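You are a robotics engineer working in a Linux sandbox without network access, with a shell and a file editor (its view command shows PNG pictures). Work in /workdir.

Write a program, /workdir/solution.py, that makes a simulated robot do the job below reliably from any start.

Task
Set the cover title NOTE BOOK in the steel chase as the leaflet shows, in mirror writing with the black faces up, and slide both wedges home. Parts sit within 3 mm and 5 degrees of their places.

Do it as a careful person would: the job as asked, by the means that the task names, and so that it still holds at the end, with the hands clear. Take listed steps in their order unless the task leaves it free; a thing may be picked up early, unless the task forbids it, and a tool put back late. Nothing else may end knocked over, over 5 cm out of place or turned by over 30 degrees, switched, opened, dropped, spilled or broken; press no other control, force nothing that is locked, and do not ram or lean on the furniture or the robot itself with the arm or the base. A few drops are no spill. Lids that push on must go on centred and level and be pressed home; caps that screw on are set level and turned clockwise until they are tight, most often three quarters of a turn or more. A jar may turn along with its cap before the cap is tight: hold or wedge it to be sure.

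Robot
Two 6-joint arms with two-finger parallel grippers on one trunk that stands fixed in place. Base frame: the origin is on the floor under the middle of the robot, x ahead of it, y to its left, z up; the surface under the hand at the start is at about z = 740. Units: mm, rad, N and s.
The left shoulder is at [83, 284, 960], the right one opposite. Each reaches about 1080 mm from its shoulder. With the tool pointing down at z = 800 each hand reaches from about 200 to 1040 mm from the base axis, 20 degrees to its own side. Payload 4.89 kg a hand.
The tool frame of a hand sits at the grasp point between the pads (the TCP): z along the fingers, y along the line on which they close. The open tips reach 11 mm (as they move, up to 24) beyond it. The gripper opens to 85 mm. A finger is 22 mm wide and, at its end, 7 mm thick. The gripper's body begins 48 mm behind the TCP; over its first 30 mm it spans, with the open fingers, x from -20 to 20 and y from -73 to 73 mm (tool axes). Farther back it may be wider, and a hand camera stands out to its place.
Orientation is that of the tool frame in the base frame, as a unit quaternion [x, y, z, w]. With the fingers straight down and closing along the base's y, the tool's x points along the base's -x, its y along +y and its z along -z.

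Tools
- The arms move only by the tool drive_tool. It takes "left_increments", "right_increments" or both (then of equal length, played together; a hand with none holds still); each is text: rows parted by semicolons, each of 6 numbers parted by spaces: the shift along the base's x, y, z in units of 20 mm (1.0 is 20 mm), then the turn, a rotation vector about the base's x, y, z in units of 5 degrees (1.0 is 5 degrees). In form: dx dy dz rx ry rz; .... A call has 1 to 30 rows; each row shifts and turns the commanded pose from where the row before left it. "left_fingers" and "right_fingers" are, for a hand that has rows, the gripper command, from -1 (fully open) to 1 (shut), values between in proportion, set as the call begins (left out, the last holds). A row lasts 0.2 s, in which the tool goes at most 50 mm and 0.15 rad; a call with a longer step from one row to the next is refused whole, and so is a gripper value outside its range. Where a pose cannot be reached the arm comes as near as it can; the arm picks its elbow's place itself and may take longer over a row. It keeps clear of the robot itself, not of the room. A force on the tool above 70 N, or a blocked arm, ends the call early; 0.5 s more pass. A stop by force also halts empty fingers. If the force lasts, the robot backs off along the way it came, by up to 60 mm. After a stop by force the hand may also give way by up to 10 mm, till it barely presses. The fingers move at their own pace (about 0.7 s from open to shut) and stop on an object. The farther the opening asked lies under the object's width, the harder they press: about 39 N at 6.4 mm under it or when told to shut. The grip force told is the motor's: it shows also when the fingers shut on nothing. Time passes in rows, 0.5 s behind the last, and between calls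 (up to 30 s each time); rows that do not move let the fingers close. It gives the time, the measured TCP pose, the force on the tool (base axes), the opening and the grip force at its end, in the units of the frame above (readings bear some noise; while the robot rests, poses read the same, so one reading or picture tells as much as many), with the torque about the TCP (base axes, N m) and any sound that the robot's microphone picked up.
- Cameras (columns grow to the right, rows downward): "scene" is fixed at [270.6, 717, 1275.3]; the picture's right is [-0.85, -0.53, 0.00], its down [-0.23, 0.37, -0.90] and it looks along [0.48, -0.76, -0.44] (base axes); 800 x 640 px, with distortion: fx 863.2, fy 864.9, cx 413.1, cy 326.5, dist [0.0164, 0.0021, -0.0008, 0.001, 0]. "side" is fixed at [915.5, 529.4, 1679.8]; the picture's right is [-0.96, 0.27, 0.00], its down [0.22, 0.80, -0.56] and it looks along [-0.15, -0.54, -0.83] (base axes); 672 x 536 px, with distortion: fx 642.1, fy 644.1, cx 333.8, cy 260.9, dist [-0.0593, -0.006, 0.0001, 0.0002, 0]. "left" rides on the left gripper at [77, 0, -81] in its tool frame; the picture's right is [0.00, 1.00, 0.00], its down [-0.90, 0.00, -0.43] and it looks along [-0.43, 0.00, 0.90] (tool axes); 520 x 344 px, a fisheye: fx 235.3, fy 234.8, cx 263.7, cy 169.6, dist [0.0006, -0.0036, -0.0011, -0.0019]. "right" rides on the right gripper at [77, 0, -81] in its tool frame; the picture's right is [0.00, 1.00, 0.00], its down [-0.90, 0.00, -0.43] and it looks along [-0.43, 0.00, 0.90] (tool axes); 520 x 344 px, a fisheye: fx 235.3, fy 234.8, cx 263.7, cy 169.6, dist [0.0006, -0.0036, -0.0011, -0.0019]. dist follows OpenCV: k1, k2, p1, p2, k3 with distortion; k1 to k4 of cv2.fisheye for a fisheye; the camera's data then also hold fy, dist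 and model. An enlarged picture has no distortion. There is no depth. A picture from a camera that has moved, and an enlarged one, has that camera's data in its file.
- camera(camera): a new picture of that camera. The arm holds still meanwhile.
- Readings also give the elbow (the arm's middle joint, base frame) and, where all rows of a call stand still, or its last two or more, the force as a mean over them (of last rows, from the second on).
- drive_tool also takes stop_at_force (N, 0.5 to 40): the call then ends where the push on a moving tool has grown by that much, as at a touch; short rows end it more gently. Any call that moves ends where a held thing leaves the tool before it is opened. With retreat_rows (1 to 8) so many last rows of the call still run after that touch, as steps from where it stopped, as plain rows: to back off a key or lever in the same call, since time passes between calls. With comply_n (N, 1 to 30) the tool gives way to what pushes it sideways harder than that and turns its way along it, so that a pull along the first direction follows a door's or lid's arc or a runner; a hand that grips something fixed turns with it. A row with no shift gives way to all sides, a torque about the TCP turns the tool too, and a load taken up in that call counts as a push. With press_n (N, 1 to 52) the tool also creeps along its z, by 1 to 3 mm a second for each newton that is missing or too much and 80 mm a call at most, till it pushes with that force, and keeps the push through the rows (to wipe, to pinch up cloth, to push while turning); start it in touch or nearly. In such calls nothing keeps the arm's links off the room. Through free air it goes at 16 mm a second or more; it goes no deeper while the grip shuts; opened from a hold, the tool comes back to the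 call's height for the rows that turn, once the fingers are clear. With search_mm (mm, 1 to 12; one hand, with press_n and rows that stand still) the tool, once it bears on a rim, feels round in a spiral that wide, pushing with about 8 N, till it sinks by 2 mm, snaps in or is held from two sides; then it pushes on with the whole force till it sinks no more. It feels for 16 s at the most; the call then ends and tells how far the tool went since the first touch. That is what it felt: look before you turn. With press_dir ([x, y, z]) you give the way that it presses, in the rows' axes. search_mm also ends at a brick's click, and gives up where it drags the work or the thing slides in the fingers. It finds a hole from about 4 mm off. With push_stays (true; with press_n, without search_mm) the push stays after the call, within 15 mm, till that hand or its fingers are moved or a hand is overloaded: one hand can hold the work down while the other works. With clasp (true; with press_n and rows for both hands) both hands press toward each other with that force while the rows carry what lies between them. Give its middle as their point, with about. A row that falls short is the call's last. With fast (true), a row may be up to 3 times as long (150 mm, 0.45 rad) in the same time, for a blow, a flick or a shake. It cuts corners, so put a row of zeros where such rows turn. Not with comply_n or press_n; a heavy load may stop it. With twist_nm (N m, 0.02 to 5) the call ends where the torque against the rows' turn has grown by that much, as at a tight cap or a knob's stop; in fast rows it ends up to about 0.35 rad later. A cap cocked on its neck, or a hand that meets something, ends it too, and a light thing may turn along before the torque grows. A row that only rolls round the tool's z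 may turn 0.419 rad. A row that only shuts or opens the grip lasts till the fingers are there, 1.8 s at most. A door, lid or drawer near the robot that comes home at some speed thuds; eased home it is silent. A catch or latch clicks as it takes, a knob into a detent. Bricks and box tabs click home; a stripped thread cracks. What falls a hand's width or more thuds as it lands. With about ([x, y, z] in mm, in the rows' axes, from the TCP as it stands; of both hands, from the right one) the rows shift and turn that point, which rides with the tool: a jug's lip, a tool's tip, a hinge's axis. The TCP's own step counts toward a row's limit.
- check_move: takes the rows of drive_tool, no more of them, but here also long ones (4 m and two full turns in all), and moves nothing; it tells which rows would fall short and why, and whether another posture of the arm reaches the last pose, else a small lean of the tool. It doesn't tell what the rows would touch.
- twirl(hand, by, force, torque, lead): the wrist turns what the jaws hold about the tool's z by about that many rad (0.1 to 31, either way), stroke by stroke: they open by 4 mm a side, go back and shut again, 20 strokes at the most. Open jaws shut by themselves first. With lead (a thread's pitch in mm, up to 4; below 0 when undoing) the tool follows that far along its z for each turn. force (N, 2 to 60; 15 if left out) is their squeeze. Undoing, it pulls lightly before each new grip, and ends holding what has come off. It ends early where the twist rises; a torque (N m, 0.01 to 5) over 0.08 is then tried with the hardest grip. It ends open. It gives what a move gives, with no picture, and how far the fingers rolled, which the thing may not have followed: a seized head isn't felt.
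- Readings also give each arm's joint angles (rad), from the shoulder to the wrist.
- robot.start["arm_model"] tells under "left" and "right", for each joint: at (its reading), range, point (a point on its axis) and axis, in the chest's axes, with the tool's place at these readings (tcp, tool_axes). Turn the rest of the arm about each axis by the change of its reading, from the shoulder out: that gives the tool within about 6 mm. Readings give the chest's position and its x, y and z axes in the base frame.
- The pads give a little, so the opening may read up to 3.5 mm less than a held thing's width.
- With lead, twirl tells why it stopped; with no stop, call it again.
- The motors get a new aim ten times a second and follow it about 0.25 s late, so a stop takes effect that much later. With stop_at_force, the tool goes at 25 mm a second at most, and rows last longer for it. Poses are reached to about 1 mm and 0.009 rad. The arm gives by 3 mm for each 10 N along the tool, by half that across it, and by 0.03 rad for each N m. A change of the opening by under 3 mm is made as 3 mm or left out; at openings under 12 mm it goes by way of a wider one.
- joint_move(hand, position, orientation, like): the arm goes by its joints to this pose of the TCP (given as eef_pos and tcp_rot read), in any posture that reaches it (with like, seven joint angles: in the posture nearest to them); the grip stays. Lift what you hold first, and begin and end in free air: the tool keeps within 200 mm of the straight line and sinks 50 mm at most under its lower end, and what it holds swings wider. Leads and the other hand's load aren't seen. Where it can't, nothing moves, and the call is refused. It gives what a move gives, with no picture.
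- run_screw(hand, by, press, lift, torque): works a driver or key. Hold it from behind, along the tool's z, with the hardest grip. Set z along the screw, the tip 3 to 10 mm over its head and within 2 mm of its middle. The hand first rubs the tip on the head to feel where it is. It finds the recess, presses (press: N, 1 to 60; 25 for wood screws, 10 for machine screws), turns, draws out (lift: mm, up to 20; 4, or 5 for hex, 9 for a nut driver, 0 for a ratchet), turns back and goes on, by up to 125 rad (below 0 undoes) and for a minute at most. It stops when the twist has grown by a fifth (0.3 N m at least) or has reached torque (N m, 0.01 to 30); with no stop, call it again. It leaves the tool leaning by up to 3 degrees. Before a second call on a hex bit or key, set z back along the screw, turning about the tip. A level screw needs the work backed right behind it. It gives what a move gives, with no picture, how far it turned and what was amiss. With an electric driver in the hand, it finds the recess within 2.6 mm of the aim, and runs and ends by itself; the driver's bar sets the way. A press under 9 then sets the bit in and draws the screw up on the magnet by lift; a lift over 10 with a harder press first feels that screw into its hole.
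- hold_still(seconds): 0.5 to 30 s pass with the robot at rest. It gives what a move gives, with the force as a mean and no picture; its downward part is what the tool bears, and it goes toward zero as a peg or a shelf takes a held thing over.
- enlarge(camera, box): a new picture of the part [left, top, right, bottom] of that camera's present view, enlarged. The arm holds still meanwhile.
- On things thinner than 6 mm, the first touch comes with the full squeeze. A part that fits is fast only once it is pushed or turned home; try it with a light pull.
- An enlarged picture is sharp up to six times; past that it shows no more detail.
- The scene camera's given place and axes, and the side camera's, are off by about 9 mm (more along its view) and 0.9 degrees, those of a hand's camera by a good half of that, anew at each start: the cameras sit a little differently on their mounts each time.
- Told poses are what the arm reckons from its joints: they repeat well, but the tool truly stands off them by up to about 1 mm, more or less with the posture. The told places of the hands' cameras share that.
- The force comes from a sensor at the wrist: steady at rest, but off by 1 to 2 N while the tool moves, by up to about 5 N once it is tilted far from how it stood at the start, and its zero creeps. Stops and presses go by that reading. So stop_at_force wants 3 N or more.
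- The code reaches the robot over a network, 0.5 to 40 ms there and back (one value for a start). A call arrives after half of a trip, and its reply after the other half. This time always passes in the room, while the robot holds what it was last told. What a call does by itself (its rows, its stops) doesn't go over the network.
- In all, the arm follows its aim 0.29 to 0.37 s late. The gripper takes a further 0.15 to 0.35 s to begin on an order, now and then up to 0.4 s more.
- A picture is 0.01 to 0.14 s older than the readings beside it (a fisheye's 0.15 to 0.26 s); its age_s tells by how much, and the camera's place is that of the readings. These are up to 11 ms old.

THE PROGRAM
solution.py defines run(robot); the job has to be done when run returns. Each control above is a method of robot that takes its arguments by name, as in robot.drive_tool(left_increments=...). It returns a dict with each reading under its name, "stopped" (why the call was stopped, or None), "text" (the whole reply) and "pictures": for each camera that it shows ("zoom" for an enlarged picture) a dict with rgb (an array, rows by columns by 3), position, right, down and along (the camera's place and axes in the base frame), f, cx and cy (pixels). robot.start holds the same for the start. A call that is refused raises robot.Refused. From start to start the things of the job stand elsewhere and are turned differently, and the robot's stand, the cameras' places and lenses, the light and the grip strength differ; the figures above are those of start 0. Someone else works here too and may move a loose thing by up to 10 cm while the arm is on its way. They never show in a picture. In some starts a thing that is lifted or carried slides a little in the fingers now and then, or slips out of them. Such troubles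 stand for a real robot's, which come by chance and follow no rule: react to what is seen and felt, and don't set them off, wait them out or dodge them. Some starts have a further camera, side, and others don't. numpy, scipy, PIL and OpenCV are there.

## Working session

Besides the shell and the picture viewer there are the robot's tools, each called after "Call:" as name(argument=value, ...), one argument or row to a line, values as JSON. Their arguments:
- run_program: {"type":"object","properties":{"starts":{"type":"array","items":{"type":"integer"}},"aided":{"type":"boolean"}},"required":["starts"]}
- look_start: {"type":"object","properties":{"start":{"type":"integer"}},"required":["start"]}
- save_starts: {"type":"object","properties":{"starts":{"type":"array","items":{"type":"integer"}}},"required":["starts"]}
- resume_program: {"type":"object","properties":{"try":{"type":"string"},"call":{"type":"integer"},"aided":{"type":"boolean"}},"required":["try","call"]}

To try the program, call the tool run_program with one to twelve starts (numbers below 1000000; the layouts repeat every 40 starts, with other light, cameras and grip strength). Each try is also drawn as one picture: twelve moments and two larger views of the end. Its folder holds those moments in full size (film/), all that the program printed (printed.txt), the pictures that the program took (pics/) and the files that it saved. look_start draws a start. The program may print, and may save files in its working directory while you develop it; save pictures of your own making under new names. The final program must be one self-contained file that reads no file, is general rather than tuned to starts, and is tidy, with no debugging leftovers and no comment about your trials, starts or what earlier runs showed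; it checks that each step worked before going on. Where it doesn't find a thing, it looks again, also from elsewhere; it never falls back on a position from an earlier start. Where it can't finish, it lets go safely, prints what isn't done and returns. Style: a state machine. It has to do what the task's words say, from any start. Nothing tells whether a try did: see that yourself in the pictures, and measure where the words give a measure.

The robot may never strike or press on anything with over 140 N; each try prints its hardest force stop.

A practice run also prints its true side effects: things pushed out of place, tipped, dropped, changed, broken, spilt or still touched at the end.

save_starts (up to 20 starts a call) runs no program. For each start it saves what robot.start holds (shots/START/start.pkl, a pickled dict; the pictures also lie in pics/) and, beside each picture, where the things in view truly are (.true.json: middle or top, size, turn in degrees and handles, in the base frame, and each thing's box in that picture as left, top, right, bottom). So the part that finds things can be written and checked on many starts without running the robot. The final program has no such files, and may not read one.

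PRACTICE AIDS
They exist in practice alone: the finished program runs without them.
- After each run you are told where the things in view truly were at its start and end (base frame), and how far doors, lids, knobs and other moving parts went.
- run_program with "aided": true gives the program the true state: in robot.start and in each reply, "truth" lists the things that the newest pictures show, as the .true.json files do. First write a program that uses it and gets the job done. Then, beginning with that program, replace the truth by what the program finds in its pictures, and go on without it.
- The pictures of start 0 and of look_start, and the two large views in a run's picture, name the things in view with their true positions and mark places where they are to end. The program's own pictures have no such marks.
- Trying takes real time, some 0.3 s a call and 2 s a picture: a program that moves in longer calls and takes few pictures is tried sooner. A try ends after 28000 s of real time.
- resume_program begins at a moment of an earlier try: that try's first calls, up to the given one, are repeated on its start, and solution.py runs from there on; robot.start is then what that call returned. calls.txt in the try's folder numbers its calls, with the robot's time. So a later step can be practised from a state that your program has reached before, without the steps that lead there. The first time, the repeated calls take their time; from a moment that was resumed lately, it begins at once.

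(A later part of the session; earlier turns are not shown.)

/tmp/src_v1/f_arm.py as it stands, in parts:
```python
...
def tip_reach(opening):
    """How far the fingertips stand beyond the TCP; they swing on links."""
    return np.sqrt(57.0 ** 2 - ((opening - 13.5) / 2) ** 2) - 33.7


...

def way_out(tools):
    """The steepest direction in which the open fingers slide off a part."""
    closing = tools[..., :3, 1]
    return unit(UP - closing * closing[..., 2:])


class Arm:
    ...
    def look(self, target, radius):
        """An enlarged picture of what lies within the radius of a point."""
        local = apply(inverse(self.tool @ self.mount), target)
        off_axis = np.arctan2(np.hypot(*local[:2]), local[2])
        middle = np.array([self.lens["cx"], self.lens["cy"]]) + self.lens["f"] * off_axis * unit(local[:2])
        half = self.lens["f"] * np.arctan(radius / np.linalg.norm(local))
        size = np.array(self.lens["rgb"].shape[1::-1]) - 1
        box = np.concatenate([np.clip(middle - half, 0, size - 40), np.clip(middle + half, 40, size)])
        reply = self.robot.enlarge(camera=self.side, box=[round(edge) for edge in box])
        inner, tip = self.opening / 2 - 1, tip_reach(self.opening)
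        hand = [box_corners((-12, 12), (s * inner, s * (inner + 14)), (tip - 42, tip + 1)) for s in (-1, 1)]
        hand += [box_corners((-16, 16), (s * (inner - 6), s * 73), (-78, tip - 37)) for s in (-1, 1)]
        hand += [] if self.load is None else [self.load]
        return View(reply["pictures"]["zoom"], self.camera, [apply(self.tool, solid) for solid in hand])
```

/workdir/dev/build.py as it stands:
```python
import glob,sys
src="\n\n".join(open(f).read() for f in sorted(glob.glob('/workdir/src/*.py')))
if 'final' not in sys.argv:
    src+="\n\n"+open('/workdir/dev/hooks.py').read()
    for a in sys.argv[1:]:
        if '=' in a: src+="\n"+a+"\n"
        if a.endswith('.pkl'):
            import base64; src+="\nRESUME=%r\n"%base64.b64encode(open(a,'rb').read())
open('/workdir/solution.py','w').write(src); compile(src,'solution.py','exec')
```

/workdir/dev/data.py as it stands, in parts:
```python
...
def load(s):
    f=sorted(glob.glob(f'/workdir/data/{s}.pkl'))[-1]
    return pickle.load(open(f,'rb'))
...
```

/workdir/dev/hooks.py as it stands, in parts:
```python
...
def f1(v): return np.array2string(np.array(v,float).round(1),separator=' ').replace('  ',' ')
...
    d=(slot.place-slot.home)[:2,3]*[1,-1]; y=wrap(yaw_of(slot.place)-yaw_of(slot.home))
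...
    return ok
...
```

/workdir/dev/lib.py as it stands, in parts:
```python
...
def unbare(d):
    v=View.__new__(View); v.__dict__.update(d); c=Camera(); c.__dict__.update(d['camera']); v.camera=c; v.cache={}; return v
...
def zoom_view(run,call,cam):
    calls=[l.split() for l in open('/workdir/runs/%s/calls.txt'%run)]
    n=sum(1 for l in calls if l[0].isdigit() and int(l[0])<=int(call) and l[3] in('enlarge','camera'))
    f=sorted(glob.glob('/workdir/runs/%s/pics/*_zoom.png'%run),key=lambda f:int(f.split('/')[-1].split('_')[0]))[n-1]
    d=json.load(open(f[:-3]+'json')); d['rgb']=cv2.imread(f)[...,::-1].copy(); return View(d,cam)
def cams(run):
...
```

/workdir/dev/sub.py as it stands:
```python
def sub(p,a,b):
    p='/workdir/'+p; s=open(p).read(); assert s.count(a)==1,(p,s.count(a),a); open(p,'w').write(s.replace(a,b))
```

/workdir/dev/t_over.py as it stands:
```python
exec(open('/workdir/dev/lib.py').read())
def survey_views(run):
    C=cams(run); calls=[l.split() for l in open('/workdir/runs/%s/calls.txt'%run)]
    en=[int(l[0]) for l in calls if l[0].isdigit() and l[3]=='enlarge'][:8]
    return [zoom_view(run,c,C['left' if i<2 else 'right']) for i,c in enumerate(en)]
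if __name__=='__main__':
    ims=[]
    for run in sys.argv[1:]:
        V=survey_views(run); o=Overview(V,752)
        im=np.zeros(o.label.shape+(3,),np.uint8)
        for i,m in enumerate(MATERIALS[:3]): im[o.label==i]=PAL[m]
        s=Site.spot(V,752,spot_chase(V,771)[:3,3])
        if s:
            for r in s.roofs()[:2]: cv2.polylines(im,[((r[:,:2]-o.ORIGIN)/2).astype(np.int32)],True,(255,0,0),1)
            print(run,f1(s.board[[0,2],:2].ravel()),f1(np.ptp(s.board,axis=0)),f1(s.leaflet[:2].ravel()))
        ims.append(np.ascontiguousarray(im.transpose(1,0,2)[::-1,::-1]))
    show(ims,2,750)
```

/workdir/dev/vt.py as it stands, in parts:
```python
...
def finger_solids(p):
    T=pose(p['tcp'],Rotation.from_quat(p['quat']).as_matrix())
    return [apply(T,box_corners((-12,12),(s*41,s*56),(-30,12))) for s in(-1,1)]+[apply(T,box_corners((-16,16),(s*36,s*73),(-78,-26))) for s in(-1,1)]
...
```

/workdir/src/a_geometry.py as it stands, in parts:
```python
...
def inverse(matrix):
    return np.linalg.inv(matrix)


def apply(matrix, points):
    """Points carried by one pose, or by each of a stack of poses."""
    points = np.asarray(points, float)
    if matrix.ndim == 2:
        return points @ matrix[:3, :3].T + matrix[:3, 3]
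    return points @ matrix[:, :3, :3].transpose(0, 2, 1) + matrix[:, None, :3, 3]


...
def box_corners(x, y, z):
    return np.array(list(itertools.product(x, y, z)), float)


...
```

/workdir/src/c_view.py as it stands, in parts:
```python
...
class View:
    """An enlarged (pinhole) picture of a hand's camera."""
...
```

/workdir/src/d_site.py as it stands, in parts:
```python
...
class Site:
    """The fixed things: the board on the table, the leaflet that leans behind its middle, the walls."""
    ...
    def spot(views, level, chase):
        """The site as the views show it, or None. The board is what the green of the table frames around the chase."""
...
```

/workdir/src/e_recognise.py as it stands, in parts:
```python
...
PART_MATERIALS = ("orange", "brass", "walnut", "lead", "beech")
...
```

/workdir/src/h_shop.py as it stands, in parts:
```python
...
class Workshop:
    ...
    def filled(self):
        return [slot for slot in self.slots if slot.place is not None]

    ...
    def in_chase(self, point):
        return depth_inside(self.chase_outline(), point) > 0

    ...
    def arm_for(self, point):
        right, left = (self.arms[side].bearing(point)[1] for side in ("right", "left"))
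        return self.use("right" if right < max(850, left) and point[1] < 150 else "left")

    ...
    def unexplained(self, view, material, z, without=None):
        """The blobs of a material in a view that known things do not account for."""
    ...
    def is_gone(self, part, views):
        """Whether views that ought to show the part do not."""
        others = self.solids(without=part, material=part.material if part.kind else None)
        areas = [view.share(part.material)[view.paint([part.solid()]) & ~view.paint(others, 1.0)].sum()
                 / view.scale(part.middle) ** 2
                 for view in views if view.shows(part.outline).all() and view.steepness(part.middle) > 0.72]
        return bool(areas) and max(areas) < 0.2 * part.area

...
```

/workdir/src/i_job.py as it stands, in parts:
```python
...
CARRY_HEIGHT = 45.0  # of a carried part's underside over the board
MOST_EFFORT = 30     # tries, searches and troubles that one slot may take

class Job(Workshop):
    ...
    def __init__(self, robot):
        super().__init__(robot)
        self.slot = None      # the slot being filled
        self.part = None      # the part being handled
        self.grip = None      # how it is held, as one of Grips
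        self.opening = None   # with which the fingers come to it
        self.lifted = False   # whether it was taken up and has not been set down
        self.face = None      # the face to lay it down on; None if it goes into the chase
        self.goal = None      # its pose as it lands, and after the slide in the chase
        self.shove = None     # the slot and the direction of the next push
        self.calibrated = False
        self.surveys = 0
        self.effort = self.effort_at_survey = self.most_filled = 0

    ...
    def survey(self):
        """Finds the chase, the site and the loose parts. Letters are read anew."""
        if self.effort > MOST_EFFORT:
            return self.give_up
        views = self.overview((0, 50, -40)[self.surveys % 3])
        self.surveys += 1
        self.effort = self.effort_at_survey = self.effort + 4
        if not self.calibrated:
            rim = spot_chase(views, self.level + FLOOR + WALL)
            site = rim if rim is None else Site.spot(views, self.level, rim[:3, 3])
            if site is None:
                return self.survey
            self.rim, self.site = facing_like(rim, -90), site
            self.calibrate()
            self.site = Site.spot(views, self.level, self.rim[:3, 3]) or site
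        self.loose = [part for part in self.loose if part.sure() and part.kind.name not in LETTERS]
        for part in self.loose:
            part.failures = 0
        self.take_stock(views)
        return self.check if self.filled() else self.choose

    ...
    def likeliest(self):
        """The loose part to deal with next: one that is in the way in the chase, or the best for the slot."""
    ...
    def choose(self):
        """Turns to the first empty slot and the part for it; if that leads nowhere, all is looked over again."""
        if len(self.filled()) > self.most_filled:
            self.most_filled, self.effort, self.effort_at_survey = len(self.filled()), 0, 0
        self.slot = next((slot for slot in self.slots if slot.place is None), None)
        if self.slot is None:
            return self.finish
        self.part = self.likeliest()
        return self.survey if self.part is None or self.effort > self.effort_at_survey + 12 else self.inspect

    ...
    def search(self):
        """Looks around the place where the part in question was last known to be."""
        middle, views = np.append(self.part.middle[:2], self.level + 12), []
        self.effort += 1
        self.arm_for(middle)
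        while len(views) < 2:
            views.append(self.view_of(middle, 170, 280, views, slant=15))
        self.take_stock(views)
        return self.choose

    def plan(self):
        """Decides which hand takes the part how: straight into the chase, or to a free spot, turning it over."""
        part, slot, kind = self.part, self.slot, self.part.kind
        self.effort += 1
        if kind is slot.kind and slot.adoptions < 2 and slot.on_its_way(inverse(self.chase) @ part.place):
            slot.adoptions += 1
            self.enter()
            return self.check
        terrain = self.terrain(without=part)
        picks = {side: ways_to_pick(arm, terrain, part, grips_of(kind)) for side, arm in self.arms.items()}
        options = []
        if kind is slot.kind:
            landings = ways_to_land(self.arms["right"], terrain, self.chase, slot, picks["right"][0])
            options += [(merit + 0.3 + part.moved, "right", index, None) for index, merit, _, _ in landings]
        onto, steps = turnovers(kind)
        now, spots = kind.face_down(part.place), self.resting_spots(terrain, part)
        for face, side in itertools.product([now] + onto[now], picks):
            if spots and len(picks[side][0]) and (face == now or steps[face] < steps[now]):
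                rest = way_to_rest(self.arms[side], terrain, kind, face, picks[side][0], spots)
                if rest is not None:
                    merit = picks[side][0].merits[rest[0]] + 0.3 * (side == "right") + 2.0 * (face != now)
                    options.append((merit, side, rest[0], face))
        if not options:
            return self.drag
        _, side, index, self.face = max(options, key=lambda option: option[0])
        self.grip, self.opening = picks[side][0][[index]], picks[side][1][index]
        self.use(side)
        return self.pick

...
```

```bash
        """Takes the part, and checks by the opening that it is the right thing, held the right way."""
        arm, part, width = self.arm, self.part, self.grip.widths[0]
        tool = part.place @ self.grip.tools[0]
        out = way_out(tool)
        tips = apply(tool, hand_points(width, self.opening))[:, 2].min()
        rise = max(part.outline[:, 2].max(), self.level + 23) + 14 - tips
        above = arm.drawn_in(shifted(tool, out * rise / out[2]))
        self.travel(above, self.opening)
        arm.feel(tool, 6, slow=3)
        if distance(arm.tool, tool) > 4:
            arm.move(above)
            raise Trouble("the fingers met something on the way to the part")
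        arm.fingers(0)
        if not -4.5 < arm.opening - width < 2.5:
            arm.fingers(max(self.opening, arm.opening + 6))
            arm.move(above)
            raise Trouble("the fingers did not close on the part")
        slip = apply(inverse(tool), arm.tool[:3, 3]) * [1, 0, 1]
        self.hold(self.grip.tools[0] @ pose(slip))
        self.loose.remove(part)
        arm.width, part.moved, self.lifted = arm.opening, True, True
        rise = self.level + CARRY_HEIGHT - part.kind.lowest(part.place)
        arm.move(shifted(arm.tool, 18 * out), arm.drawn_in(shifted(tool, 18 * out + UP * (rise - 18 * out[2]))), step=15)
        return self.carry

    def hold(self, tool_on_part):
        self.grip.tools[0] = tool_on_part
        self.arm.load = apply(inverse(tool_on_part), self.part.kind.solid)

    def aim(self):
        """Finds the goal for the part as it is held, and gives the tool's pose over it."""
        arm, kind, terrain = self.arm, self.part.kind, self.terrain()
        if self.face is None:
            landings = ways_to_land(arm, terrain, self.chase, self.slot, self.grip)
            landing = max(landings, key=lambda way: way[1], default=None)
            if landing is None:
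                self.face = kind.face_down(self.part.place)
            else:
                self.goal = landing[2:]
        if self.face is not None:
            spots = self.resting_spots(terrain, self.part)
            rests = (way_to_rest(arm, terrain, kind, face, self.grip, spots)
                     for face in (self.face, kind.face_down(self.part.place)))
            rest = next(filter(None, rests), None)
            self.goal = (self.part.place if rest is None else rest[1]), None
        rise = self.level + CARRY_HEIGHT - kind.lowest(self.goal[0])
        return shifted(self.goal[0] @ self.grip.tools[0], rise * UP)

    def carry(self):
        """Brings the part over its goal, and looks how it sits in the fingers and where the chase is."""
        arm, above = self.arm, self.aim()
        for attempt in range(3):
            self.travel(above)
            view = arm.look(apply(arm.tool, [30, 0, 15]), 100)
            place = slid_in_hand(self.part.kind, view, arm.tool @ inverse(self.grip.tools[0]), arm.tool[:3, :3])
            if place is not None:
                self.hold(inverse(place) @ arm.tool)
            if self.face is None and not attempt and not rim_stays(view, self.rim):
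                self.find_chase()
            above = self.aim()
            if distance(above, arm.tool) < 15 and angle_between(above, arm.tool) < 15:
                arm.move(above)
                return self.lower
        raise Trouble("the part does not come to rest over its goal")

    def lower(self):
        """Sets the part down by touch and lets go; in the chase it is first slid up to its left neighbour."""
        arm, part, slot = self.arm, self.part, self.slot
        above, tool = arm.tool, self.goal[0] @ self.grip.tools[0]
        touched = arm.feel(shifted(tool, -9 * UP), 4, slow=13)
        if self.face is None and (not touched or arm.tool[2, 3] - tool[2, 3] > 7):
            arm.move(above)
            raise Trouble("the part did not land where it should")
        if not touched:
            arm.feel(shifted(tool, -25 * UP), 4, slow=16)
        if self.face is None and slot.slack is not None:
            left, down = self.chase[:3, :3] @ TO_LEFT, arm.tool[2, 3]
            arm.move(shifted(arm.tool, 1.8 * UP))
            arm.feel(shifted(arm.tool, left * (distance(*self.goal) + 3)), 5, slow=20)
            arm.move(shifted(arm.tool, -left * slot.slack + UP * (down + 0.3 - arm.tool[2, 3])))
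        place = laid_flat(part.kind, arm.tool @ inverse(self.grip.tools[0]), 90)
        place[2, 3] = self.goal[0][2, 3]
        arm.fingers(self.grip.widths[0] + (RELEASE if self.face is None else 10))
        part.lies(part.kind, place)
        self.loose.append(part)
        self.lifted = False
        tips = apply(arm.tool, hand_points(arm.opening, arm.opening))[:, 2].min()
        rise = max(part.outline[:, 2].max(), self.level + 30) + 12 - tips
        arm.move(arm.drawn_in(shifted(arm.tool, rise * UP)), step=12)
        if self.face is not None:
            return self.choose
        self.enter()
        self.shove = slot, slot.way
        return self.push

    def enter(self):
        """The loose part counts as the slot's from now on."""
        self.loose.remove(self.part)
        self.slot.take(inverse(self.chase) @ self.part.place)

    def push(self):
        """Pushes a part in the chase until it meets resistance."""
        arm, (slot, way) = self.use("right"), self.shove
        slot.pushes, slot.stirred = slot.pushes + 1, True
        plan = way_to_push(arm, self.terrain(without=slot), self.chase, slot, way)
        if plan is None:
            return self.check
        start, end, all_the_way = plan
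        direction = self.chase[:3, :3] @ way
        rise = UP * (self.chase[2, 3] + 36 + tip_reach(0) - start[2, 3])
        self.travel(shifted(start, rise), 0)
        arm.feel(start, 5, slow=3)
        if distance(arm.tool, start) < 2.5:
            beyond = (8 if slot.is_wedge else 3) * all_the_way
            if arm.feel(shifted(end, direction * beyond), WEDGE_FORCE if slot.is_wedge else 6, slow=beyond + 10):
                slot.stops.append(tuple(way))
        back = shifted(arm.tool, -direction * min(2, distance(arm.tool, start)))
        arm.move(back, shifted(back, rise), step=12)
        return self.check

    def check(self):
        """Measures the forme. Gaps are closed, and what is not found in its slot counts as loose again."""
        self.use("right")
        views, doubtful = [], self.filled()
        while doubtful and len(views) < 2:
            views.append(self.view_forme(views))
            doubtful = [slot for slot in doubtful if not self.locate(slot, views[-1])]
        for slot in doubtful:
            self.loose.append(Part(slot.kind.material))
            self.loose[-1].lies(slot.kind, self.chase @ slot.place)
            slot.place = None
        for slot in [] if doubtful else self.filled()[::-1]:
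            for way in slot.ways_to_go():
                if way_to_push(self.arm, self.terrain(without=slot), self.chase, slot, way):
                    self.shove = slot, way
                    return self.push
        return self.choose

    def recover(self):
        """After a trouble: a part that is still held goes to a free spot; else the hand rises and looks around."""
        arm, part = self.arm, self.part
        self.effort += 1
        if self.effort > MOST_EFFORT + 6:
            return self.give_up
        rise = max(self.level + 90 - arm.tool[2, 3], 0)
        arm.drive(arm.through([arm.drawn_in(shifted(arm.tool, rise * UP))], 12))
        if part is None:
            return self.survey
        if arm.load is not None:
            self.face = part.kind.face_down(part.place)
            return self.carry
        if self.lifted:
            part.middle, self.lifted = arm.tool[:3, 3], False
            return self.search
        part.failures += 1
        return self.search if part in self.loose else self.check

    def give_up(self):
        """Sets down what is still held."""
        arm = self.arm
        if arm.load is not None:
            arm.feel(shifted(arm.tool, UP * (self.level - 20 - apply(arm.tool, arm.load)[:, 2].min())), 4)
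            arm.fingers(arm.opening + 10)
            arm.drive(arm.through([arm.drawn_in(shifted(arm.tool, 70 * UP))], 12))
        return self.finish

    def finish(self):
        """Tells what is not done, and takes the hand away."""
        undone = [slot.kind.name for slot in self.slots if not slot.sits_well()]
        print("Not done: " + ", ".join(undone) if undone else "The forme is set and locked.")
        self.travel(PARKED[self.arm.side], WIDEST)
        return None

    def step(self, state):
        """Runs a state, and gives the one that follows it."""
        try:
            return state()
        except (Trouble, self.arm.robot.Refused):
            return {self.finish: None, self.give_up: self.finish}.get(state, self.recover)


def run(robot):
    job = Job(robot)
    state = job.begin
    while state is not None:
        state = job.step(state)
EOF
rm src/h_job.py
python3 - <<'EOF'
import sys,re; sys.path.insert(0,'dev')
from sub import sub
sub('src/a_geometry.py','''def angle_between(''','''def degrees_apart(first, second):
    """The angles between unit vectors."""
    return np.degrees(np.arccos(np.clip((first * second).sum(axis=-1), -1, 1)))


def angle_between(''')
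sub('src/a_geometry.py','''    return np.degrees(np.arccos(np.clip(-tools[..., 2, 2], -1, 1)))''','''    return degrees_apart(tools[..., :3, 2], -UP)''')
sub('src/b_parts.py','''    letters = {"N": 26, "O": 21.8, "T": 20, "E": 18, "B": 18.8, "K": 23.8}
''','')
sub('src/b_parts.py','in letters.items()]','in LETTERS.items()]')
sub('src/b_parts.py','''
# The black faces as''','''LETTERS = {"N": 26, "O": 21.8, "T": 20, "E": 18, "B": 18.8, "K": 23.8}  # widths of their bodies
WEDGE_FORCE = 9.0

# The black faces as''')
s=open('src/b_parts.py').read()
a=s.index("        self.place = None  # where its part"); b=s.index("    def slid(self")
s=s[:a]+'''        self.place = None     # where its part was last seen, in the frame of the chase
        self.stirred = False  # whether the part was touched since
        self.stops = []       # the ways in which a push has brought it to a stop
        self.pushes = 0
        self.adoptions = 0    # how often a loose part was found to lie here already

    def take(self, place):
        """Its part now lies on the floor about here."""
        place = self.kind.nearest_twin(place, self.home)
        self.place = flat(*place[:2, 3], self.home[2, 3], yaw_of(place))
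        self.stirred, self.stops, self.pushes = True, [], 0

    def on_its_way(self, place):
        """Whether a part that lies so needs only to be pushed home."""
        way = np.linspace(self.home, self.landings[0], 30)[:, :3, 3]
        return np.linalg.norm(way - place[:3, 3], axis=1).min() < 10 and abs(place[2, 3] - self.home[2, 3]) < 3 \\
            and angle_between(self.kind.nearest_twin(place, self.home), self.home) < 12

'''+s[b:]
a=s.index("    def sits_well(self"); b=s.index("def make_slots")
s=s[:a]+'''    def ways_to_go(self):
        """The ways in which the part still wants a push: a wedge until it is tight, the others to close a gap."""
        if self.pushes >= 6:
            return []
        if self.is_wedge:
            return [self.way] if self.short_of_home(self.way) > 2 + 2 * len(self.stops) or not self.stops else []
        return [way for way in (TO_HEAD, TO_LEFT) if self.short_of_home(way) > 1.4 + 0.7 * self.stops.count(tuple(way))]

    def sits_well(self):
        return self.place is not None and distance(self.place, self.home) < 3 \\
            and angle_between(self.place, self.home) < 5 and (bool(self.stops) or not self.is_wedge)


'''+s[b:]
open('src/b_parts.py','w').write(s)
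sub('src/c_view.py','''    def paint(self, solids, grow=0):
        """Mask of what these convex solids, each given by its corners, cover."""
        mask = np.zeros(self.rgb.shape[:2], np.uint8)
        for corners in solids:
            outline = np.clip(hull(self.project(corners)), -20000, 20000)
            cv2.fillConvexPoly(mask, np.round(outline * 8).astype(np.int32), 1, shift=3)
        return cv2.dilate(mask, np.ones((2 * grow + 1,) * 2, np.uint8)) > 0
''','''    def steepness(self, point):
        """1 if it looks straight down on the point, 0 if from its level."""
        return unit(self.eye - point)[2]

    def paint(self, solids, grow=0.0):
        """Mask of what these convex solids cover, each given by its corners and grown by so many mm."""
        mask = np.zeros(self.rgb.shape[:2], np.uint8)
        for corners in solids:
            margin = grow * self.scale(corners.mean(axis=0)) * COMPASS[::5]
            outline = np.clip(hull((self.project(corners)[:, None] + margin).reshape(-1, 2)), -20000, 20000)
            cv2.fillConvexPoly(mask, np.round(outline * 8).astype(np.int32), 1, shift=3)
        return mask > 0
''')
sub('src/c_view.py','mask = ~self.paint(self.hand_solids, 4)','mask = ~self.paint(self.hand_solids, 1.0)')
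sub('src/e_recognise.py','''COMPASS = np.array([(np.cos(a), np.sin(a)) for a in np.arange(40) * np.pi / 20])
''','''SURE_RATING, FAIR_RATING = 0.7, 0.55
''')
sub('src/a_geometry.py','''DOWN = np.diag([-1.0, 1.0, -1.0])
''','''DOWN = np.diag([-1.0, 1.0, -1.0])
COMPASS = np.array([(np.cos(a), np.sin(a)) for a in np.arange(40) * np.pi / 20])
''')
sub('src/e_recognise.py','''def guesses_by_outline(material, sightings, z):
    """For each kind of this material, the poses at which it would show these outlines."""
    middle = crossing(sightings, z)
''','''def guesses_by_outline(material, sightings, middle):
    """For each kind of this material, the poses at which it would show these outlines."""
''')
sub('src/e_recognise.py','def laid_flat(kind, place, most=7.0):','def laid_flat(kind, place, most=16.0):')
sub('src/e_recognise.py','''            if level_rating > rating - 0.04:''','''            if level_rating > rating - 0.03:''')
open('src/e_recognise.py','a').write('''

def slid_in_hand(kind, view, place, tool_axes):
    """The pose of a held part if it is clearly not the one believed; else None. Lead only mirrors the hand."""
    if kind.material == "lead":
        return None
    evidence = Evidence(kind, [view], place[:3, 3], held=True)
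    _, rating = evidence.climb(place, (1.5, 0.5, 1.5, 0, 60 / kind.size.max(), 1), tool_axes)
    results = [evidence.climb(place, (12, 0.5, 9, 0, 14, 1), tool_axes, first=2500)]
    length, closing = place[:3, kind.size.argmax()], tool_axes[:, 1]
    if kind.size.max() > 50 and abs(length @ closing) < 0.5:
        axes = np.column_stack([length, closing, np.cross(length, closing)])
        results.append(evidence.climb(place, (0.6 * kind.size.max(), 0.5, 2, 0, 4, 1), axes, first=2500))
    other, other_rating = max(results, key=lambda result: result[1])
    return other if other_rating > max(rating + 0.08, FAIR_RATING) else None
''')
sub('src/d_site.py','''    def clearance(self, points):
        """For each set in''','''    def height(self, points):
        return self.heights.ravel()[self.cells(points)]

    def clearance(self, points):
        """For each set in''')
open('src/g_grips.py','a').write('''

def way_to_drag(arm, terrain, part):
    """Where the shut fingertips press on a part's top, and the shift that leaves it the most room; or None."""
    kind, place = part.kind, part.place
    roofs = apply(place, kind.solid)[np.array(kind.FACES)]
    top = roofs[(kind.normals @ place[2, :3]).argmax()].mean(axis=0)
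    inner = apply(place, kind.corners - 1.5 * np.sign(kind.corners))
    underside = along_outline(inner[list(kind.FACES[kind.face_down(place)])], 12) + 2 * UP
    around = (underside[::3, None] + at_height(16 * COMPASS[::5], 0)).reshape(-1, 3)
    bearing = arm.bearing(top)[0]
    tools = np.array([pose(top + offset, turn("z", bearing) @ turn("y", -lean) @ turn("z", heading) @ DOWN)
                      for lean in (0, 25) for heading in range(-90, 90, 15)
                      for offset in box_corners((0, -4, 4), (0, -4, 4), [0])]) @ pose(-tip_reach(0) * UP)
    tools = shifted(tools, np.outer(top[2] - apply(tools, hand_points(0, 0))[..., 2].min(axis=1), UP))
    merits = []
    shifts = [length * direction for length in (16, 32) for direction in at_height(COMPASS[::2], 0)]
    for shift in shifts:
        swept = (underside + np.linspace(0.2, 1, 9)[:, None, None] * shift).reshape(1, -1, 3)
        room = (terrain.height(around + shift) < underside[:, 2].min()).mean()
        tippy = np.ptp(underside @ unit(shift)) < 0.5 * np.ptp(inner[:, 2])
        nearer = unit(arm.shoulder - top) @ unit(shift)
        merits.append(room - 0.3 * tippy + 0.05 * nearer if terrain.clearance(swept)[0] >= 0 else -np.inf)
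    for index in np.argsort(merits)[::-1][:np.isfinite(merits).sum()]:
        room = np.min([arm.clearance(terrain, shifted(tools, share * shifts[index] + UP), hand_points(0, 0))
                       for share in (0, 0.5, 1)], axis=0)
        if room.max() >= 0:
            return tools[np.where(room >= 0, np.minimum(room, 2) - 0.1 * lean_of(tools), -np.inf).argmax()], shifts[index]
    return None
''')
EOF
python3 - <<'EOF'
import sys; sys.path.insert(0,'/workdir/dev')
from sub import sub
s=open('/workdir/dev/hooks.py').read()
a=s.index('_recognise=recognise'); b=s.index('_fit_rim=fit_rim')
s=s[:a]+'''_make_out=Workshop.make_out; _trial=guesses_by_trial
def guesses_by_trial(*a):
    log('   (trial)'); return _trial(*a)
def make_out(s,part,S,middle):
    keep('rec',(part.material,[(bare(v),o) for v,o in S],snapshot(s),s.loose.index(part),SPY.last,middle))
    k,P,r=_make_out(s,part,S,middle)
    log('   rec',len(S),s.arm.side[0],k.name,'r%.2f'%r,f1(P[:3,3]),'yaw %.0f face %d tilt %.0f low %.1f'%(yaw_of(P),k.face_down(P),np.degrees(np.arccos(np.clip(P[2,2],-1,1))),k.lowest(P)),vs_truth(k,P))
    draw('rec',S[-1][0],[(k,P)])
    return k,P,r
Workshop.make_out=make_out
_slid=slid_in_hand
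def slid_in_hand(kind,view,place,axes):
    P=_slid(kind,view,place,axes); keep('hand',(kind.name,bare(view),place,axes,SPY.last))
    if P is not None:
        d=axes.T@(P-place)[:3,3]; a=axes.T@Rotation.from_matrix(P[:3,:3]@place[:3,:3].T).as_rotvec(degrees=True)
        log('   SLID',f1(d),f1(a),vs_truth(kind,P)); draw('hand',view,[(kind,P)])
    else: log('   hand',vs_truth(kind,place))
    return P
_climb=Evidence.climb; BEST=[0]
def climb(s,*a,**k):
    P,r=_climb(s,*a,**k); BEST[0]=max(BEST[0],r); return P,r
Evidence.climb=climb
_locate=Workshop.locate
def locate(s,slot,view):
    if slot is s.filled()[0]: keep('check',(bare(view),s.rim,[(i,x.place) for i,x in enumerate(s.slots)],SPY.last))
    st=slot.stirred; BEST[0]=0; ok=_locate(s,slot,view); r=BEST[0]
    d=(slot.place-slot.home)[:2,3]*[1,-1]; y=wrap(yaw_of(slot.place)-yaw_of(slot.home))
    if st or r<0.82 or np.abs(d).max()>1.5 or s.slots[-1].place is not None:
        log('   at' if ok else '   NOT at',slot.kind.name,'r%.2f'%r,f1(d),'%.1fdeg'%y,vs_truth(slot.kind,s.chase@slot.place))
    if slot is s.filled()[-1] or not ok: draw('check',view,[(x.kind,s.chase@x.place) for x in s.filled()])
    return ok
Workshop.locate=locate
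_stock=Workshop.take_stock
def take_stock(s,views):
    old=list(s.loose); _stock(s,views); P=lambda p:(p.kind.name if p.kind else p.material[:2],*p.middle[:2].astype(int).tolist(),int(p.area))
    a=[P(p) for p in s.loose if p not in old]; b=[P(p) for p in old if p not in s.loose]
    if a or b: log('   stock','+%s'%a if a else '','-%s'%b if b else '')
Workshop.take_stock=take_stock
'''+s[b:]
a=s.index('def snapshot')
s=s[:a]+'''def snapshot(job):
    P=lambda p:dict(p.__dict__,kind=p.kind and p.kind.name)
    return dict(level=job.level,site=(job.site.board,job.site.table),rim=job.rim,cams={h:a.camera.__dict__ for h,a in job.arms.items()},arm=job.arm.side,
      slots=[{k:getattr(s,k) for k in('place','pushes','stirred','stops','adoptions')} for s in job.slots],loose=[P(p) for p in job.loose],mount={h:(a.mount,{k:v for k,v in a.lens.items() if k!='rgb'}) for h,a in job.arms.items()})
def restore(job,d):
    job.level,job.rim,job.calibrated,job.surveys=d['level'],d['rim'],True,1
    job.site=Site(*d['site']); job.arm=job.arms[d['arm']]
    for h,a in job.arms.items(): a.camera.__dict__.update(d['cams'][h]); a.mount=d['mount'][h][0]
    for s,v in zip(job.slots,d['slots']): s.__dict__.update(v)
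    for p in d['loose']:
        q=Part(None); q.__dict__.update(p); q.kind=KINDS.get(p['kind']); job.loose.append(q)
def run(robot):
    global SPY,JOB
    SPY=Spy(robot)
    if RESUME:
        d=pickle.loads(base64.b64decode(RESUME))
        SPY.start=dict(robot.start,pictures={h:dict(d['mount'][h][1],rgb=np.zeros((344,520,3))) for h in('left','right')})
    JOB=job=Job(SPY); state=job.begin
    if RESUME: restore(job,d); state=job.choose
    t0=time.time(); c0=time.process_time(); troubles=0
    while state is not None:
        name=state.__name__
        if name=='choose':
            pickle.dump(snapshot(job),open('state%03d.pkl'%SPY.n,'wb'))
            if len(job.filled())>=STOP_AFTER or SPY.n>MAX_CALLS: state=job.finish
        if SPY.n>MAX_CALLS+100: break
        try:
            state=state()
            if name=='survey' and job.site: log('SURVEY',f1(job.site.board[[0,2],:2].ravel()),'level %.1f'%job.level,len(job.loose))
            if name=='choose' and job.slot: log('CHOOSE',job.slots.index(job.slot),job.slot.kind.name,job.part and f1(job.part.middle),'e',job.effort)
            if name=='plan' and state==job.pick:
                T=job.part.place@job.grip.tools[0]
                log('   plan',job.arm.side,'face',job.face,'merit %.2f w %.1f open %.0f lean %.0f'%(job.grip.merits[0],job.grip.widths[0],job.opening,lean_of(T)),'tip',f1(apply(job.grip.tools[0],[0,0,tip_reach(job.grip.widths[0])])))
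            if name=='plan' and state==job.check: log('   ADOPTED')
            if name=='pick': log('   picked %.1f'%job.arm.width)
            if name=='lower' and job.face is not None: log('   rested',f1(job.part.middle))
            if name in('search','give_up'): log('  ',name.upper())
            if name=='drag': log('   DRAG',f1(job.part.middle),job.part.failures)
            if name=='push': log('   push',job.shove[0].kind.name,'v' if job.shove[1][1] else 'u',len(job.shove[0].stops))
        except (Trouble,robot.Refused) as e:
            log('TROUBLE in',name,':',e); troubles+=1
            state={job.finish:None,job.give_up:job.finish}.get(state,job.recover)
        except Exception:
            log('CRASH',traceback.format_exc()); raise
    log('END calls',SPY.n,'pics',SPY.pics,'sim',SPY.t,'real %.0f cpu %.0f'%(time.time()-t0,time.process_time()-c0),'troubles',troubles)
'''
s=s.replace('RESUME=None;','MAX_CALLS=1100; RESUME=None;')
open('/workdir/dev/hooks.py','w').write(s)
EOF
cat >> dev/lib.py <<'EOF'
def shop_from(d):
    w=Workshop.__new__(Workshop); w.slots=make_slots(); w.loose=[]; w.misses=[]; w.level,w.rim=d['level'],d['rim']
    w.site=Site(*d['site']) if isinstance(d['site'],tuple) else Site(d['site']['board'],d['site']['table'])
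    for s,v in zip(w.slots,d['slots']): s.__dict__.update(v if isinstance(v,dict) else dict(place=v[0]))
    for p in d['loose']:
        q=Part(None); q.__dict__.update(p); q.kind=KINDS.get(p['kind']); w.loose.append(q)
    w.arms={}
    for h in SHOULDERS:
        a=w.arms[h]=Arm.__new__(Arm); a.side=h; a.shoulder=SHOULDERS[h]; a.mount=d['mount'][h][0]; a.load=None
        a.reading={h+'_tcp_rot':[0,1,0,0],h+'_eef_pos':PARKED[h][:3,3],h+'_opening':85}
    w.arm=w.arms['right']
    return w
def state(run,call=None):
    fs=sorted(glob.glob('/workdir/runs/%s/state*.pkl'%run),key=lambda f:int(f.split('state')[-1][:-4]))
    fs=[f for f in fs if call is None or int(f.split('state')[-1][:-4])<=call]
    return shop_from(pickle.load(open(fs[0 if call is None else -1],'rb')))
EOF
python3 dev/build.py && python3 -m pyflakes solution.py 2>&1 | head
```

```text
python3.13: No module named pyflakes
```

```bash
cd /workdir && export OMP_NUM_THREADS=1 OPENBLAS_NUM_THREADS=1 && python3 - <<'EOF'
import sys; sys.path.insert(0,'/workdir/dev')
from sub import sub
sub('src/i_job.py','MOST_EFFORT = 30     # tries, searches and troubles that one slot may take','MOST_EFFORT = 70     # rounds that one slot may take')
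sub('src/i_job.py','self.effort_at_survey = self.effort + 4','self.effort_at_survey = self.effort + 12')
sub('src/i_job.py','''        self.part = self.likeliest()
        return self.survey if self.part is None or self.effort > self.effort_at_survey + 12 else self.inspect''','''        self.part, self.effort = self.likeliest(), self.effort + 1
        return self.survey if self.part is None or self.effort > self.effort_at_survey + 24 else self.inspect''')
sub('src/i_job.py','''        self.effort += 1
        self.arm_for(middle)''','''        self.arm_for(middle)''')
sub('src/i_job.py','''        self.effort += 1
        if kind is slot.kind and slot.adop''','''        if kind is slot.kind and slot.adop''')
sub('src/i_job.py','''        self.effort += 1
        if self.effort > MOST_EFFORT + 6:''','''        self.effort += 2
        if self.effort > MOST_EFFORT + 24:''')
sub('src/i_job.py','''        super().__init__(robot)
''','''        super().__init__(robot)
        self.troubles = Trouble, robot.Refused
''')
sub('src/i_job.py','except (Trouble, self.arm.robot.Refused):','except self.troubles:')
EOF
cat > dev/t_stock.py <<'EOF'
exec(open('/workdir/dev/t_over.py').read().split("if __name__")[0])
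import time
for run in sys.argv[1:]:
    w=state(run); V=survey_views(run); w.site=Site.spot(V,w.level,w.rim[:3,3]); w.loose=[]
    t0=time.time(); w.take_stock(V); dt=time.time()-t0
    import collections
    print(run,len(w.loose),dict(collections.Counter(p.material for p in w.loose)),'%.1fs'%dt)
    if len(w.loose)!=17: print([(p.material[:2],*p.middle[:2].astype(int).tolist(),int(p.area)) for p in w.loose])
    fp=0;hit=0;n=0;m=0
    for f in sorted(glob.glob('runs/%s/*_check.pkl'%run))[:18]:
        v,rim,pl,T=pickle.load(open(f,'rb')); v=unbare(v); w.rim=rim; w.loose=[]
        for (i,P),s in zip(pl,w.slots): s.place=P; s.stirred=True
        for s in w.filled(): 
            s.stirred=s is w.filled()[-1]
            if not w.locate(s,v): print('   not at',f,s.kind.name)
        n+=1
        for mat in PART_MATERIALS:
            b=[x for x in w.unexplained(v,mat,w.level+12) if w.in_chase(x[1])]
            if b: print('   false',f,mat,[(f1(apply(inverse(w.chase),x[1])),int(x[2])) for x in b])
        s=w.filled()[-1]
        if s.kind.name=='spacer':
            P=s.place; s.place=None; b=[x for x in w.unexplained(v,'lead',w.level+12) if w.in_chase(x[1])]
            print('   spacer',f1(P[:2,3]),[(f1(apply(inverse(w.chase),x[1])),int(x[2])) for x in b])
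EOF
(python3 dev/t_stock.py 012_start8 013_start0 013_start16 013_start25 > /tmp/o1 2>&1 & python3 dev/t_stock.py 013_start27 013_start29 013_start5 > /tmp/o2 2>&1; wait); cat /tmp/o1 /tmp/o2 | cut -c1-420
```

```text
012_start8 22 {'orange': 2, 'brass': 10, 'walnut': 2, 'lead': 6, 'beech': 2} 0.4s
[('or', 743, -225, 646), ('or', 827, -191, 787), ('br', 568, -142, 763), ('br', 775, 66, 613), ('br', 684, 157, 592), ('br', 624, 67, 870), ('br', 771, -310, 1260), ('br', 789, 66, 114), ('br', 791, 308, 556), ('br', 826, 243, 719), ('br', 668, 61, 804), ('br', 871, 254, 810), ('wa', 564, -285, 1103), ('wa', 673, -419, 4237), ('le', 521, 139, 432), ('le', 675, 285, 461), ('le', 838, -268, 1065), ('le', 837, -33, 1085
   spacer [ 38.4 -32.4] [('[ 43.2 -38.7  5. ]', 246)]
   spacer [ 38.3 -67. ] [('[ 43.5 -71.4  5. ]', 252)]
   spacer [ 38.6 -66.9] [('[ 43.3 -71.9  5. ]', 232)]
   spacer [ 38.5 -67.2] [('[ 43.5 -71.6  5. ]', 242)]
   spacer [ 38.4 -67.1] [('[ 43.2 -71.5  5. ]', 243)]
013_start0 21 {'orange': 2, 'brass': 9, 'walnut': 2, 'lead': 6, 'beech': 2} 0.4s
[('or', 886, -211, 817), ('or', 904, 72, 896), ('br', 754, 261, 720), ('br', 741, 211, 669), ('br', 719, 49, 713), ('br', 616, 262, 729), ('br', 801, -12, 813), ('br', 803, 250, 523), ('br', 679, 168, 951), ('br', 821, -359, 1573), ('br', 943, 168, 856), ('wa', 582, -252, 1060), ('wa', 764, -352, 4094), ('le', 582, 215, 422), ('le', 862, 168, 451), ('le', 795, -162, 489), ('le', 800, -648, 161), ('le', 839, 34, 847),
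   spacer [ 38.5 -32.7] [('[ 44.2 -37.9  5. ]', 321)]
   spacer [ 38.8 -67.2] [('[ 44.6 -70.7  5. ]', 288)]
013_start16 22 {'orange': 2, 'brass': 9, 'walnut': 2, 'lead': 5, 'beech': 4} 0.4s
[('or', 891, 45, 824), ('or', 979, 41, 920), ('br', 739, 253, 823), ('br', 717, 54, 567), ('br', 854, 262, 624), ('br', 859, -447, 1322), ('br', 853, 89, 637), ('br', 913, 107, 958), ('br', 959, 111, 1120), ('br', 1008, -24, 1192), ('br', 998, 159, 1093), ('wa', 735, -456, 1156), ('wa', 864, -352, 4674), ('le', 676, -4, 416), ('le', 919, 260, 419), ('le', 831, -261, 968), ('le', 840, -673, 361), ('le', 879, -191, 110
   spacer [ 38.8 -32.9] [('[ 44.4 -38.2  5. ]', 286)]
013_start25 18 {'orange': 2, 'brass': 9, 'walnut': 3, 'lead': 2, 'beech': 2} 0.4s
[('or', 810, -223, 744), ('or', 675, 141, 703), ('br', 700, 197, 694), ('br', 570, 278, 738), ('br', 751, 305, 741), ('br', 621, -200, 741), ('br', 794, 39, 769), ('br', 493, 144, 618), ('br', 765, 162, 503), ('br', 807, 220, 547), ('br', 852, -384, 2338), ('wa', 512, -329, 1193), ('wa', 626, -324, 4294), ('wa', 689, 137, 108), ('le', 489, 277, 455), ('le', 757, 234, 453), ('be', 500, -190, 2042), ('be', 765, -387, 3
   spacer [ 38.3 -32.6] [('[ 43.6 -38.4  5. ]', 270)]
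013_start27 17 {'orange': 2, 'brass': 9, 'walnut': 2, 'lead': 2, 'beech': 2} 0.4s
   not at runs/013_start27/069_check.pkl bar
   false runs/013_start27/069_check.pkl beech [('[142.4 -16.1  5. ]', 3741)]
   not at runs/013_start27/075_check.pkl bar
   false runs/013_start27/075_check.pkl beech [('[152.7 -1.1  5. ]', 3208)]
   not at runs/013_start27/081_check.pkl bar
   false runs/013_start27/081_check.pkl beech [('[176.8 -1.8  5. ]', 1980)]
   not at runs/013_start27/087_check.pkl bar
   false runs/013_start27/087_check.pkl beech [('[175.6 -1.8  5. ]', 2068)]
   not at runs/013_start27/093_check.pkl bar
   false runs/013_start27/093_check.pkl beech [('[175.4 -1.9  5. ]', 2067)]
   not at runs/013_start27/098_check.pkl bar
   false runs/013_start27/098_check.pkl beech [('[175.7 -2.1  5. ]', 2075)]
   not at runs/013_start27/150_check.pkl bar
   false runs/013_start27/150_check.pkl beech [('[175.8 -2.1  5. ]', 2058)]
   not at runs/013_start27/183_check.pkl bar
   false runs/013_start27/183_check.pkl beech [('[175.8 -2.  5. ]', 2061)]
   spacer [ 38.2 -29.5] [('[ 43. -37.7  5. ]', 195)]
   not at runs/013_start27/238_check.pkl bar
   false runs/013_start27/238_check.pkl beech [('[175.4 -1.8  5. ]', 2086)]
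   not at runs/013_start27/267_check.pkl bar
   false runs/013_start27/267_check.pkl beech [('[175.5 -1.9  5. ]', 2087)]
   not at runs/013_start27/292_check.pkl bar
   false runs/013_start27/292_check.pkl beech [('[175.2 -1.9  5. ]', 2099)]
   not at runs/013_start27/316_check.pkl bar
   false runs/013_start27/316_check.pkl beech [('[175.9 -1.7  5. ]', 2071)]
   not at runs/013_start27/339_check.pkl bar
   false runs/013_start27/339_check.pkl beech [('[175.6 -1.5  5. ]', 2097)]
   not at runs/013_start27/345_check.pkl bar
   false runs/013_start27/345_check.pkl beech [('[175.4 -1.4  5. ]', 2107)]
   not at runs/013_start27/351_check.pkl bar
   false runs/013_start27/351_check.pkl beech [('[175.4 -1.6  5. ]', 2068)]
   not at runs/013_start27/357_check.pkl bar
   false runs/013_start27/357_check.pkl beech [('[175.3 -1.6  5. ]', 2098)]
   not at runs/013_start27/380_check.pkl bar
   not at runs/013_start27/380_check.pkl block
   false runs/013_start27/380_check.pkl beech [('[175.3 -1.4  5. ]', 2126), ('[9.7 3.4 5. ]', 161)]
   spacer [ 37. -70.2] [('[ 39.2 -74.7  5. ]', 409)]
   not at runs/013_start27/386_check.pkl bar
   not at runs/013_start27/386_check.pkl block
   false runs/013_start27/386_check.pkl beech [('[175.6 -1.6  5. ]', 2092)]
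   spacer [ 37.2 -70.1] [('[ 38.6 -74.5  5. ]', 460)]
013_start29 21 {'orange': 2, 'brass': 9, 'walnut': 2, 'lead': 5, 'beech': 3} 0.4s
[('or', 838, -265, 781), ('or', 837, -318, 831), ('br', 773, -459, 1263), ('br', 535, -73, 781), ('br', 786, 27, 329), ('br', 695, 145, 720), ('br', 742, 107, 813), ('br', 588, 118, 839), ('br', 784, 146, 585), ('br', 807, 88, 673), ('br', 867, -90, 928), ('wa', 531, -205, 1207), ('wa', 694, -554, 4816), ('le', 707, -27, 446), ('le', 582, 60, 442), ('le', 809, 57, 146), ('le', 840, -223, 721), ('le', 862, 22, 1022), 
   spacer [ 38.2 -50.4] [('[ 42.2 -48.9  5. ]', 467)]
   spacer [ 39.3 -32.2] [('[ 44.7 -38.1  5. ]', 264)]
   spacer [ 38.4 -65.6] [('[ 43. -71.9  5. ]', 229)]
013_start5 20 {'orange': 2, 'brass': 10, 'walnut': 2, 'lead': 4, 'beech': 2} 0.4s
[('or', 855, -62, 793), ('or', 848, -312, 831), ('br', 711, 22, 660), ('br', 759, 13, 558), ('br', 532, -60, 694), ('br', 705, 157, 498), ('br', 808, -227, 796), ('br', 597, -366, 785), ('br', 709, 144, 91), ('br', 803, 121, 844), ('br', 849, 77, 727), ('br', 698, -365, 1480), ('wa', 590, -511, 1240), ('wa', 755, -563, 4091), ('le', 623, 20, 434), ('le', 681, -88, 447), ('le', 834, -278, 1110), ('le', 832, -219, 1002
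   spacer [ 38. -32.1] [('[ 44.3 -39.  5. ]', 349)]
   spacer [ 38. -66.3] [('[ 47.3 -70.1  5. ]', 222)]
   spacer [ 38.3 -66.6] [('[ 45.4 -71.8  5. ]', 273)]
```

```bash
cd /workdir && export OMP_NUM_THREADS=1 OPENBLAS_NUM_THREADS=1 && python3 - <<'EOF'
import sys; sys.path.insert(0,'/workdir/dev')
from sub import sub
sub('src/f_arm.py','''        inner, tip = self.opening / 2 - 1, tip_reach(self.opening)
        hand = [box_corners((-12, 12), (s * inner, s * (inner + 14)), (tip - 42, tip + 1)) for s in (-1, 1)]
        hand += [box_corners((-16, 16), (s * (inner - 6), s * 73), (-78, tip - 37)) for s in (-1, 1)]
        hand += [] if self.load is None else [self.load]
''','''        hand = finger_solids(self.opening) + ([] if self.load is None else [self.load])
''')
sub('src/f_arm.py','''def way_out(tools):''','''def finger_solids(opening):
    """Boxes around the fingers and their links, as they stand in the camera's view."""
    inner, tip = opening / 2 - 1, tip_reach(opening)
    return [box for s in (-1, 1) for box in (box_corners((-12, 12), (s * inner, s * (inner + 14)), (tip - 42, tip + 1)),
                                             box_corners((-16, 16), (s * (inner - 6), s * 73), (-78, tip - 37)))]


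def way_out(tools):''')
sub('dev/lib.py',"return View(d,cam)","v=View(d,cam); v.hand_solids=[apply(v.told@inverse(state(run).arms['right'].mount),s) for s in finger_solids(85)]; return v")
sub('dev/t_stock.py',"[:18]","[:0]")
EOF
python3 dev/t_stock.py 012_start8 013_start0 013_start16 013_start25 013_start27 013_start29 013_start5 | cut -c1-600
```

```text
012_start8 18 {'orange': 2, 'brass': 10, 'walnut': 2, 'lead': 2, 'beech': 2} 0.4s
[('or', 743, -225, 646), ('or', 827, -191, 787), ('br', 568, -142, 763), ('br', 775, 66, 613), ('br', 684, 157, 592), ('br', 624, 67, 870), ('br', 771, -310, 1260), ('br', 789, 66, 114), ('br', 791, 308, 556), ('br', 826, 243, 719), ('br', 668, 61, 804), ('br', 871, 254, 810), ('wa', 564, -285, 1103), ('wa', 673, -419, 4237), ('le', 521, 139, 432), ('le', 675, 285, 461), ('be', 655, -252, 2058), ('be', 860, -362, 4101)]
013_start0 17 {'orange': 2, 'brass': 9, 'walnut': 2, 'lead': 2, 'beech': 2} 0.4s
013_start16 19 {'orange': 2, 'brass': 9, 'walnut': 2, 'lead': 2, 'beech': 4} 0.4s
[('or', 891, 45, 824), ('or', 979, 41, 920), ('br', 739, 253, 823), ('br', 717, 54, 567), ('br', 854, 262, 624), ('br', 859, -447, 1322), ('br', 853, 89, 637), ('br', 913, 107, 958), ('br', 959, 111, 1120), ('br', 1008, -24, 1192), ('br', 998, 159, 1093), ('wa', 735, -456, 1156), ('wa', 864, -352, 4674), ('le', 676, -4, 416), ('le', 919, 260, 419), ('be', 720, -277, 1977), ('be', 718, 66, 110), ('be', 936, -421, 4440), ('be', 987, 22, 192)]
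013_start25 18 {'orange': 2, 'brass': 9, 'walnut': 3, 'lead': 2, 'beech': 2} 0.4s
[('or', 810, -223, 744), ('or', 675, 141, 703), ('br', 700, 197, 694), ('br', 570, 278, 738), ('br', 751, 305, 741), ('br', 621, -200, 741), ('br', 794, 39, 769), ('br', 493, 144, 618), ('br', 765, 162, 503), ('br', 807, 220, 547), ('br', 852, -384, 2338), ('wa', 512, -329, 1193), ('wa', 626, -324, 4294), ('wa', 689, 137, 108), ('le', 489, 277, 455), ('le', 757, 234, 453), ('be', 500, -190, 2042), ('be', 765, -387, 3227)]
013_start27 17 {'orange': 2, 'brass': 9, 'walnut': 2, 'lead': 2, 'beech': 2} 0.5s
013_start29 18 {'orange': 2, 'brass': 9, 'walnut': 2, 'lead': 2, 'beech': 3} 0.4s
[('or', 838, -265, 781), ('or', 837, -318, 831), ('br', 773, -459, 1263), ('br', 535, -73, 781), ('br', 786, 27, 329), ('br', 695, 145, 720), ('br', 742, 107, 813), ('br', 588, 118, 839), ('br', 784, 146, 585), ('br', 807, 88, 673), ('br', 867, -90, 928), ('wa', 531, -205, 1207), ('wa', 694, -554, 4816), ('le', 707, -27, 446), ('le', 582, 60, 442), ('be', 537, -489, 1966), ('be', 795, 39, 218), ('be', 867, -496, 3272)]
013_start5 18 {'orange': 2, 'brass': 10, 'walnut': 2, 'lead': 2, 'beech': 2} 0.4s
[('or', 855, -62, 793), ('or', 848, -312, 831), ('br', 711, 22, 660), ('br', 759, 13, 558), ('br', 532, -60, 694), ('br', 705, 157, 498), ('br', 808, -227, 796), ('br', 597, -366, 785), ('br', 709, 144, 91), ('br', 803, 121, 844), ('br', 849, 77, 727), ('br', 698, -365, 1480), ('wa', 590, -511, 1240), ('wa', 755, -563, 4091), ('le', 623, 20, 434), ('le', 681, -88, 447), ('be', 533, -418, 1882), ('be', 855, -542, 3546)]
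```

```bash
cd /workdir && python3 - <<'EOF'
import sys; sys.path.insert(0,'/workdir/dev')
from sub import sub
sub('src/h_shop.py','max(areas) < 0.2 * part.area','max(areas) < max(0.2 * part.area, 60)')
EOF
python3 dev/build.py VERBOSE=2 KEEP=True
```

```text
(no output)
```

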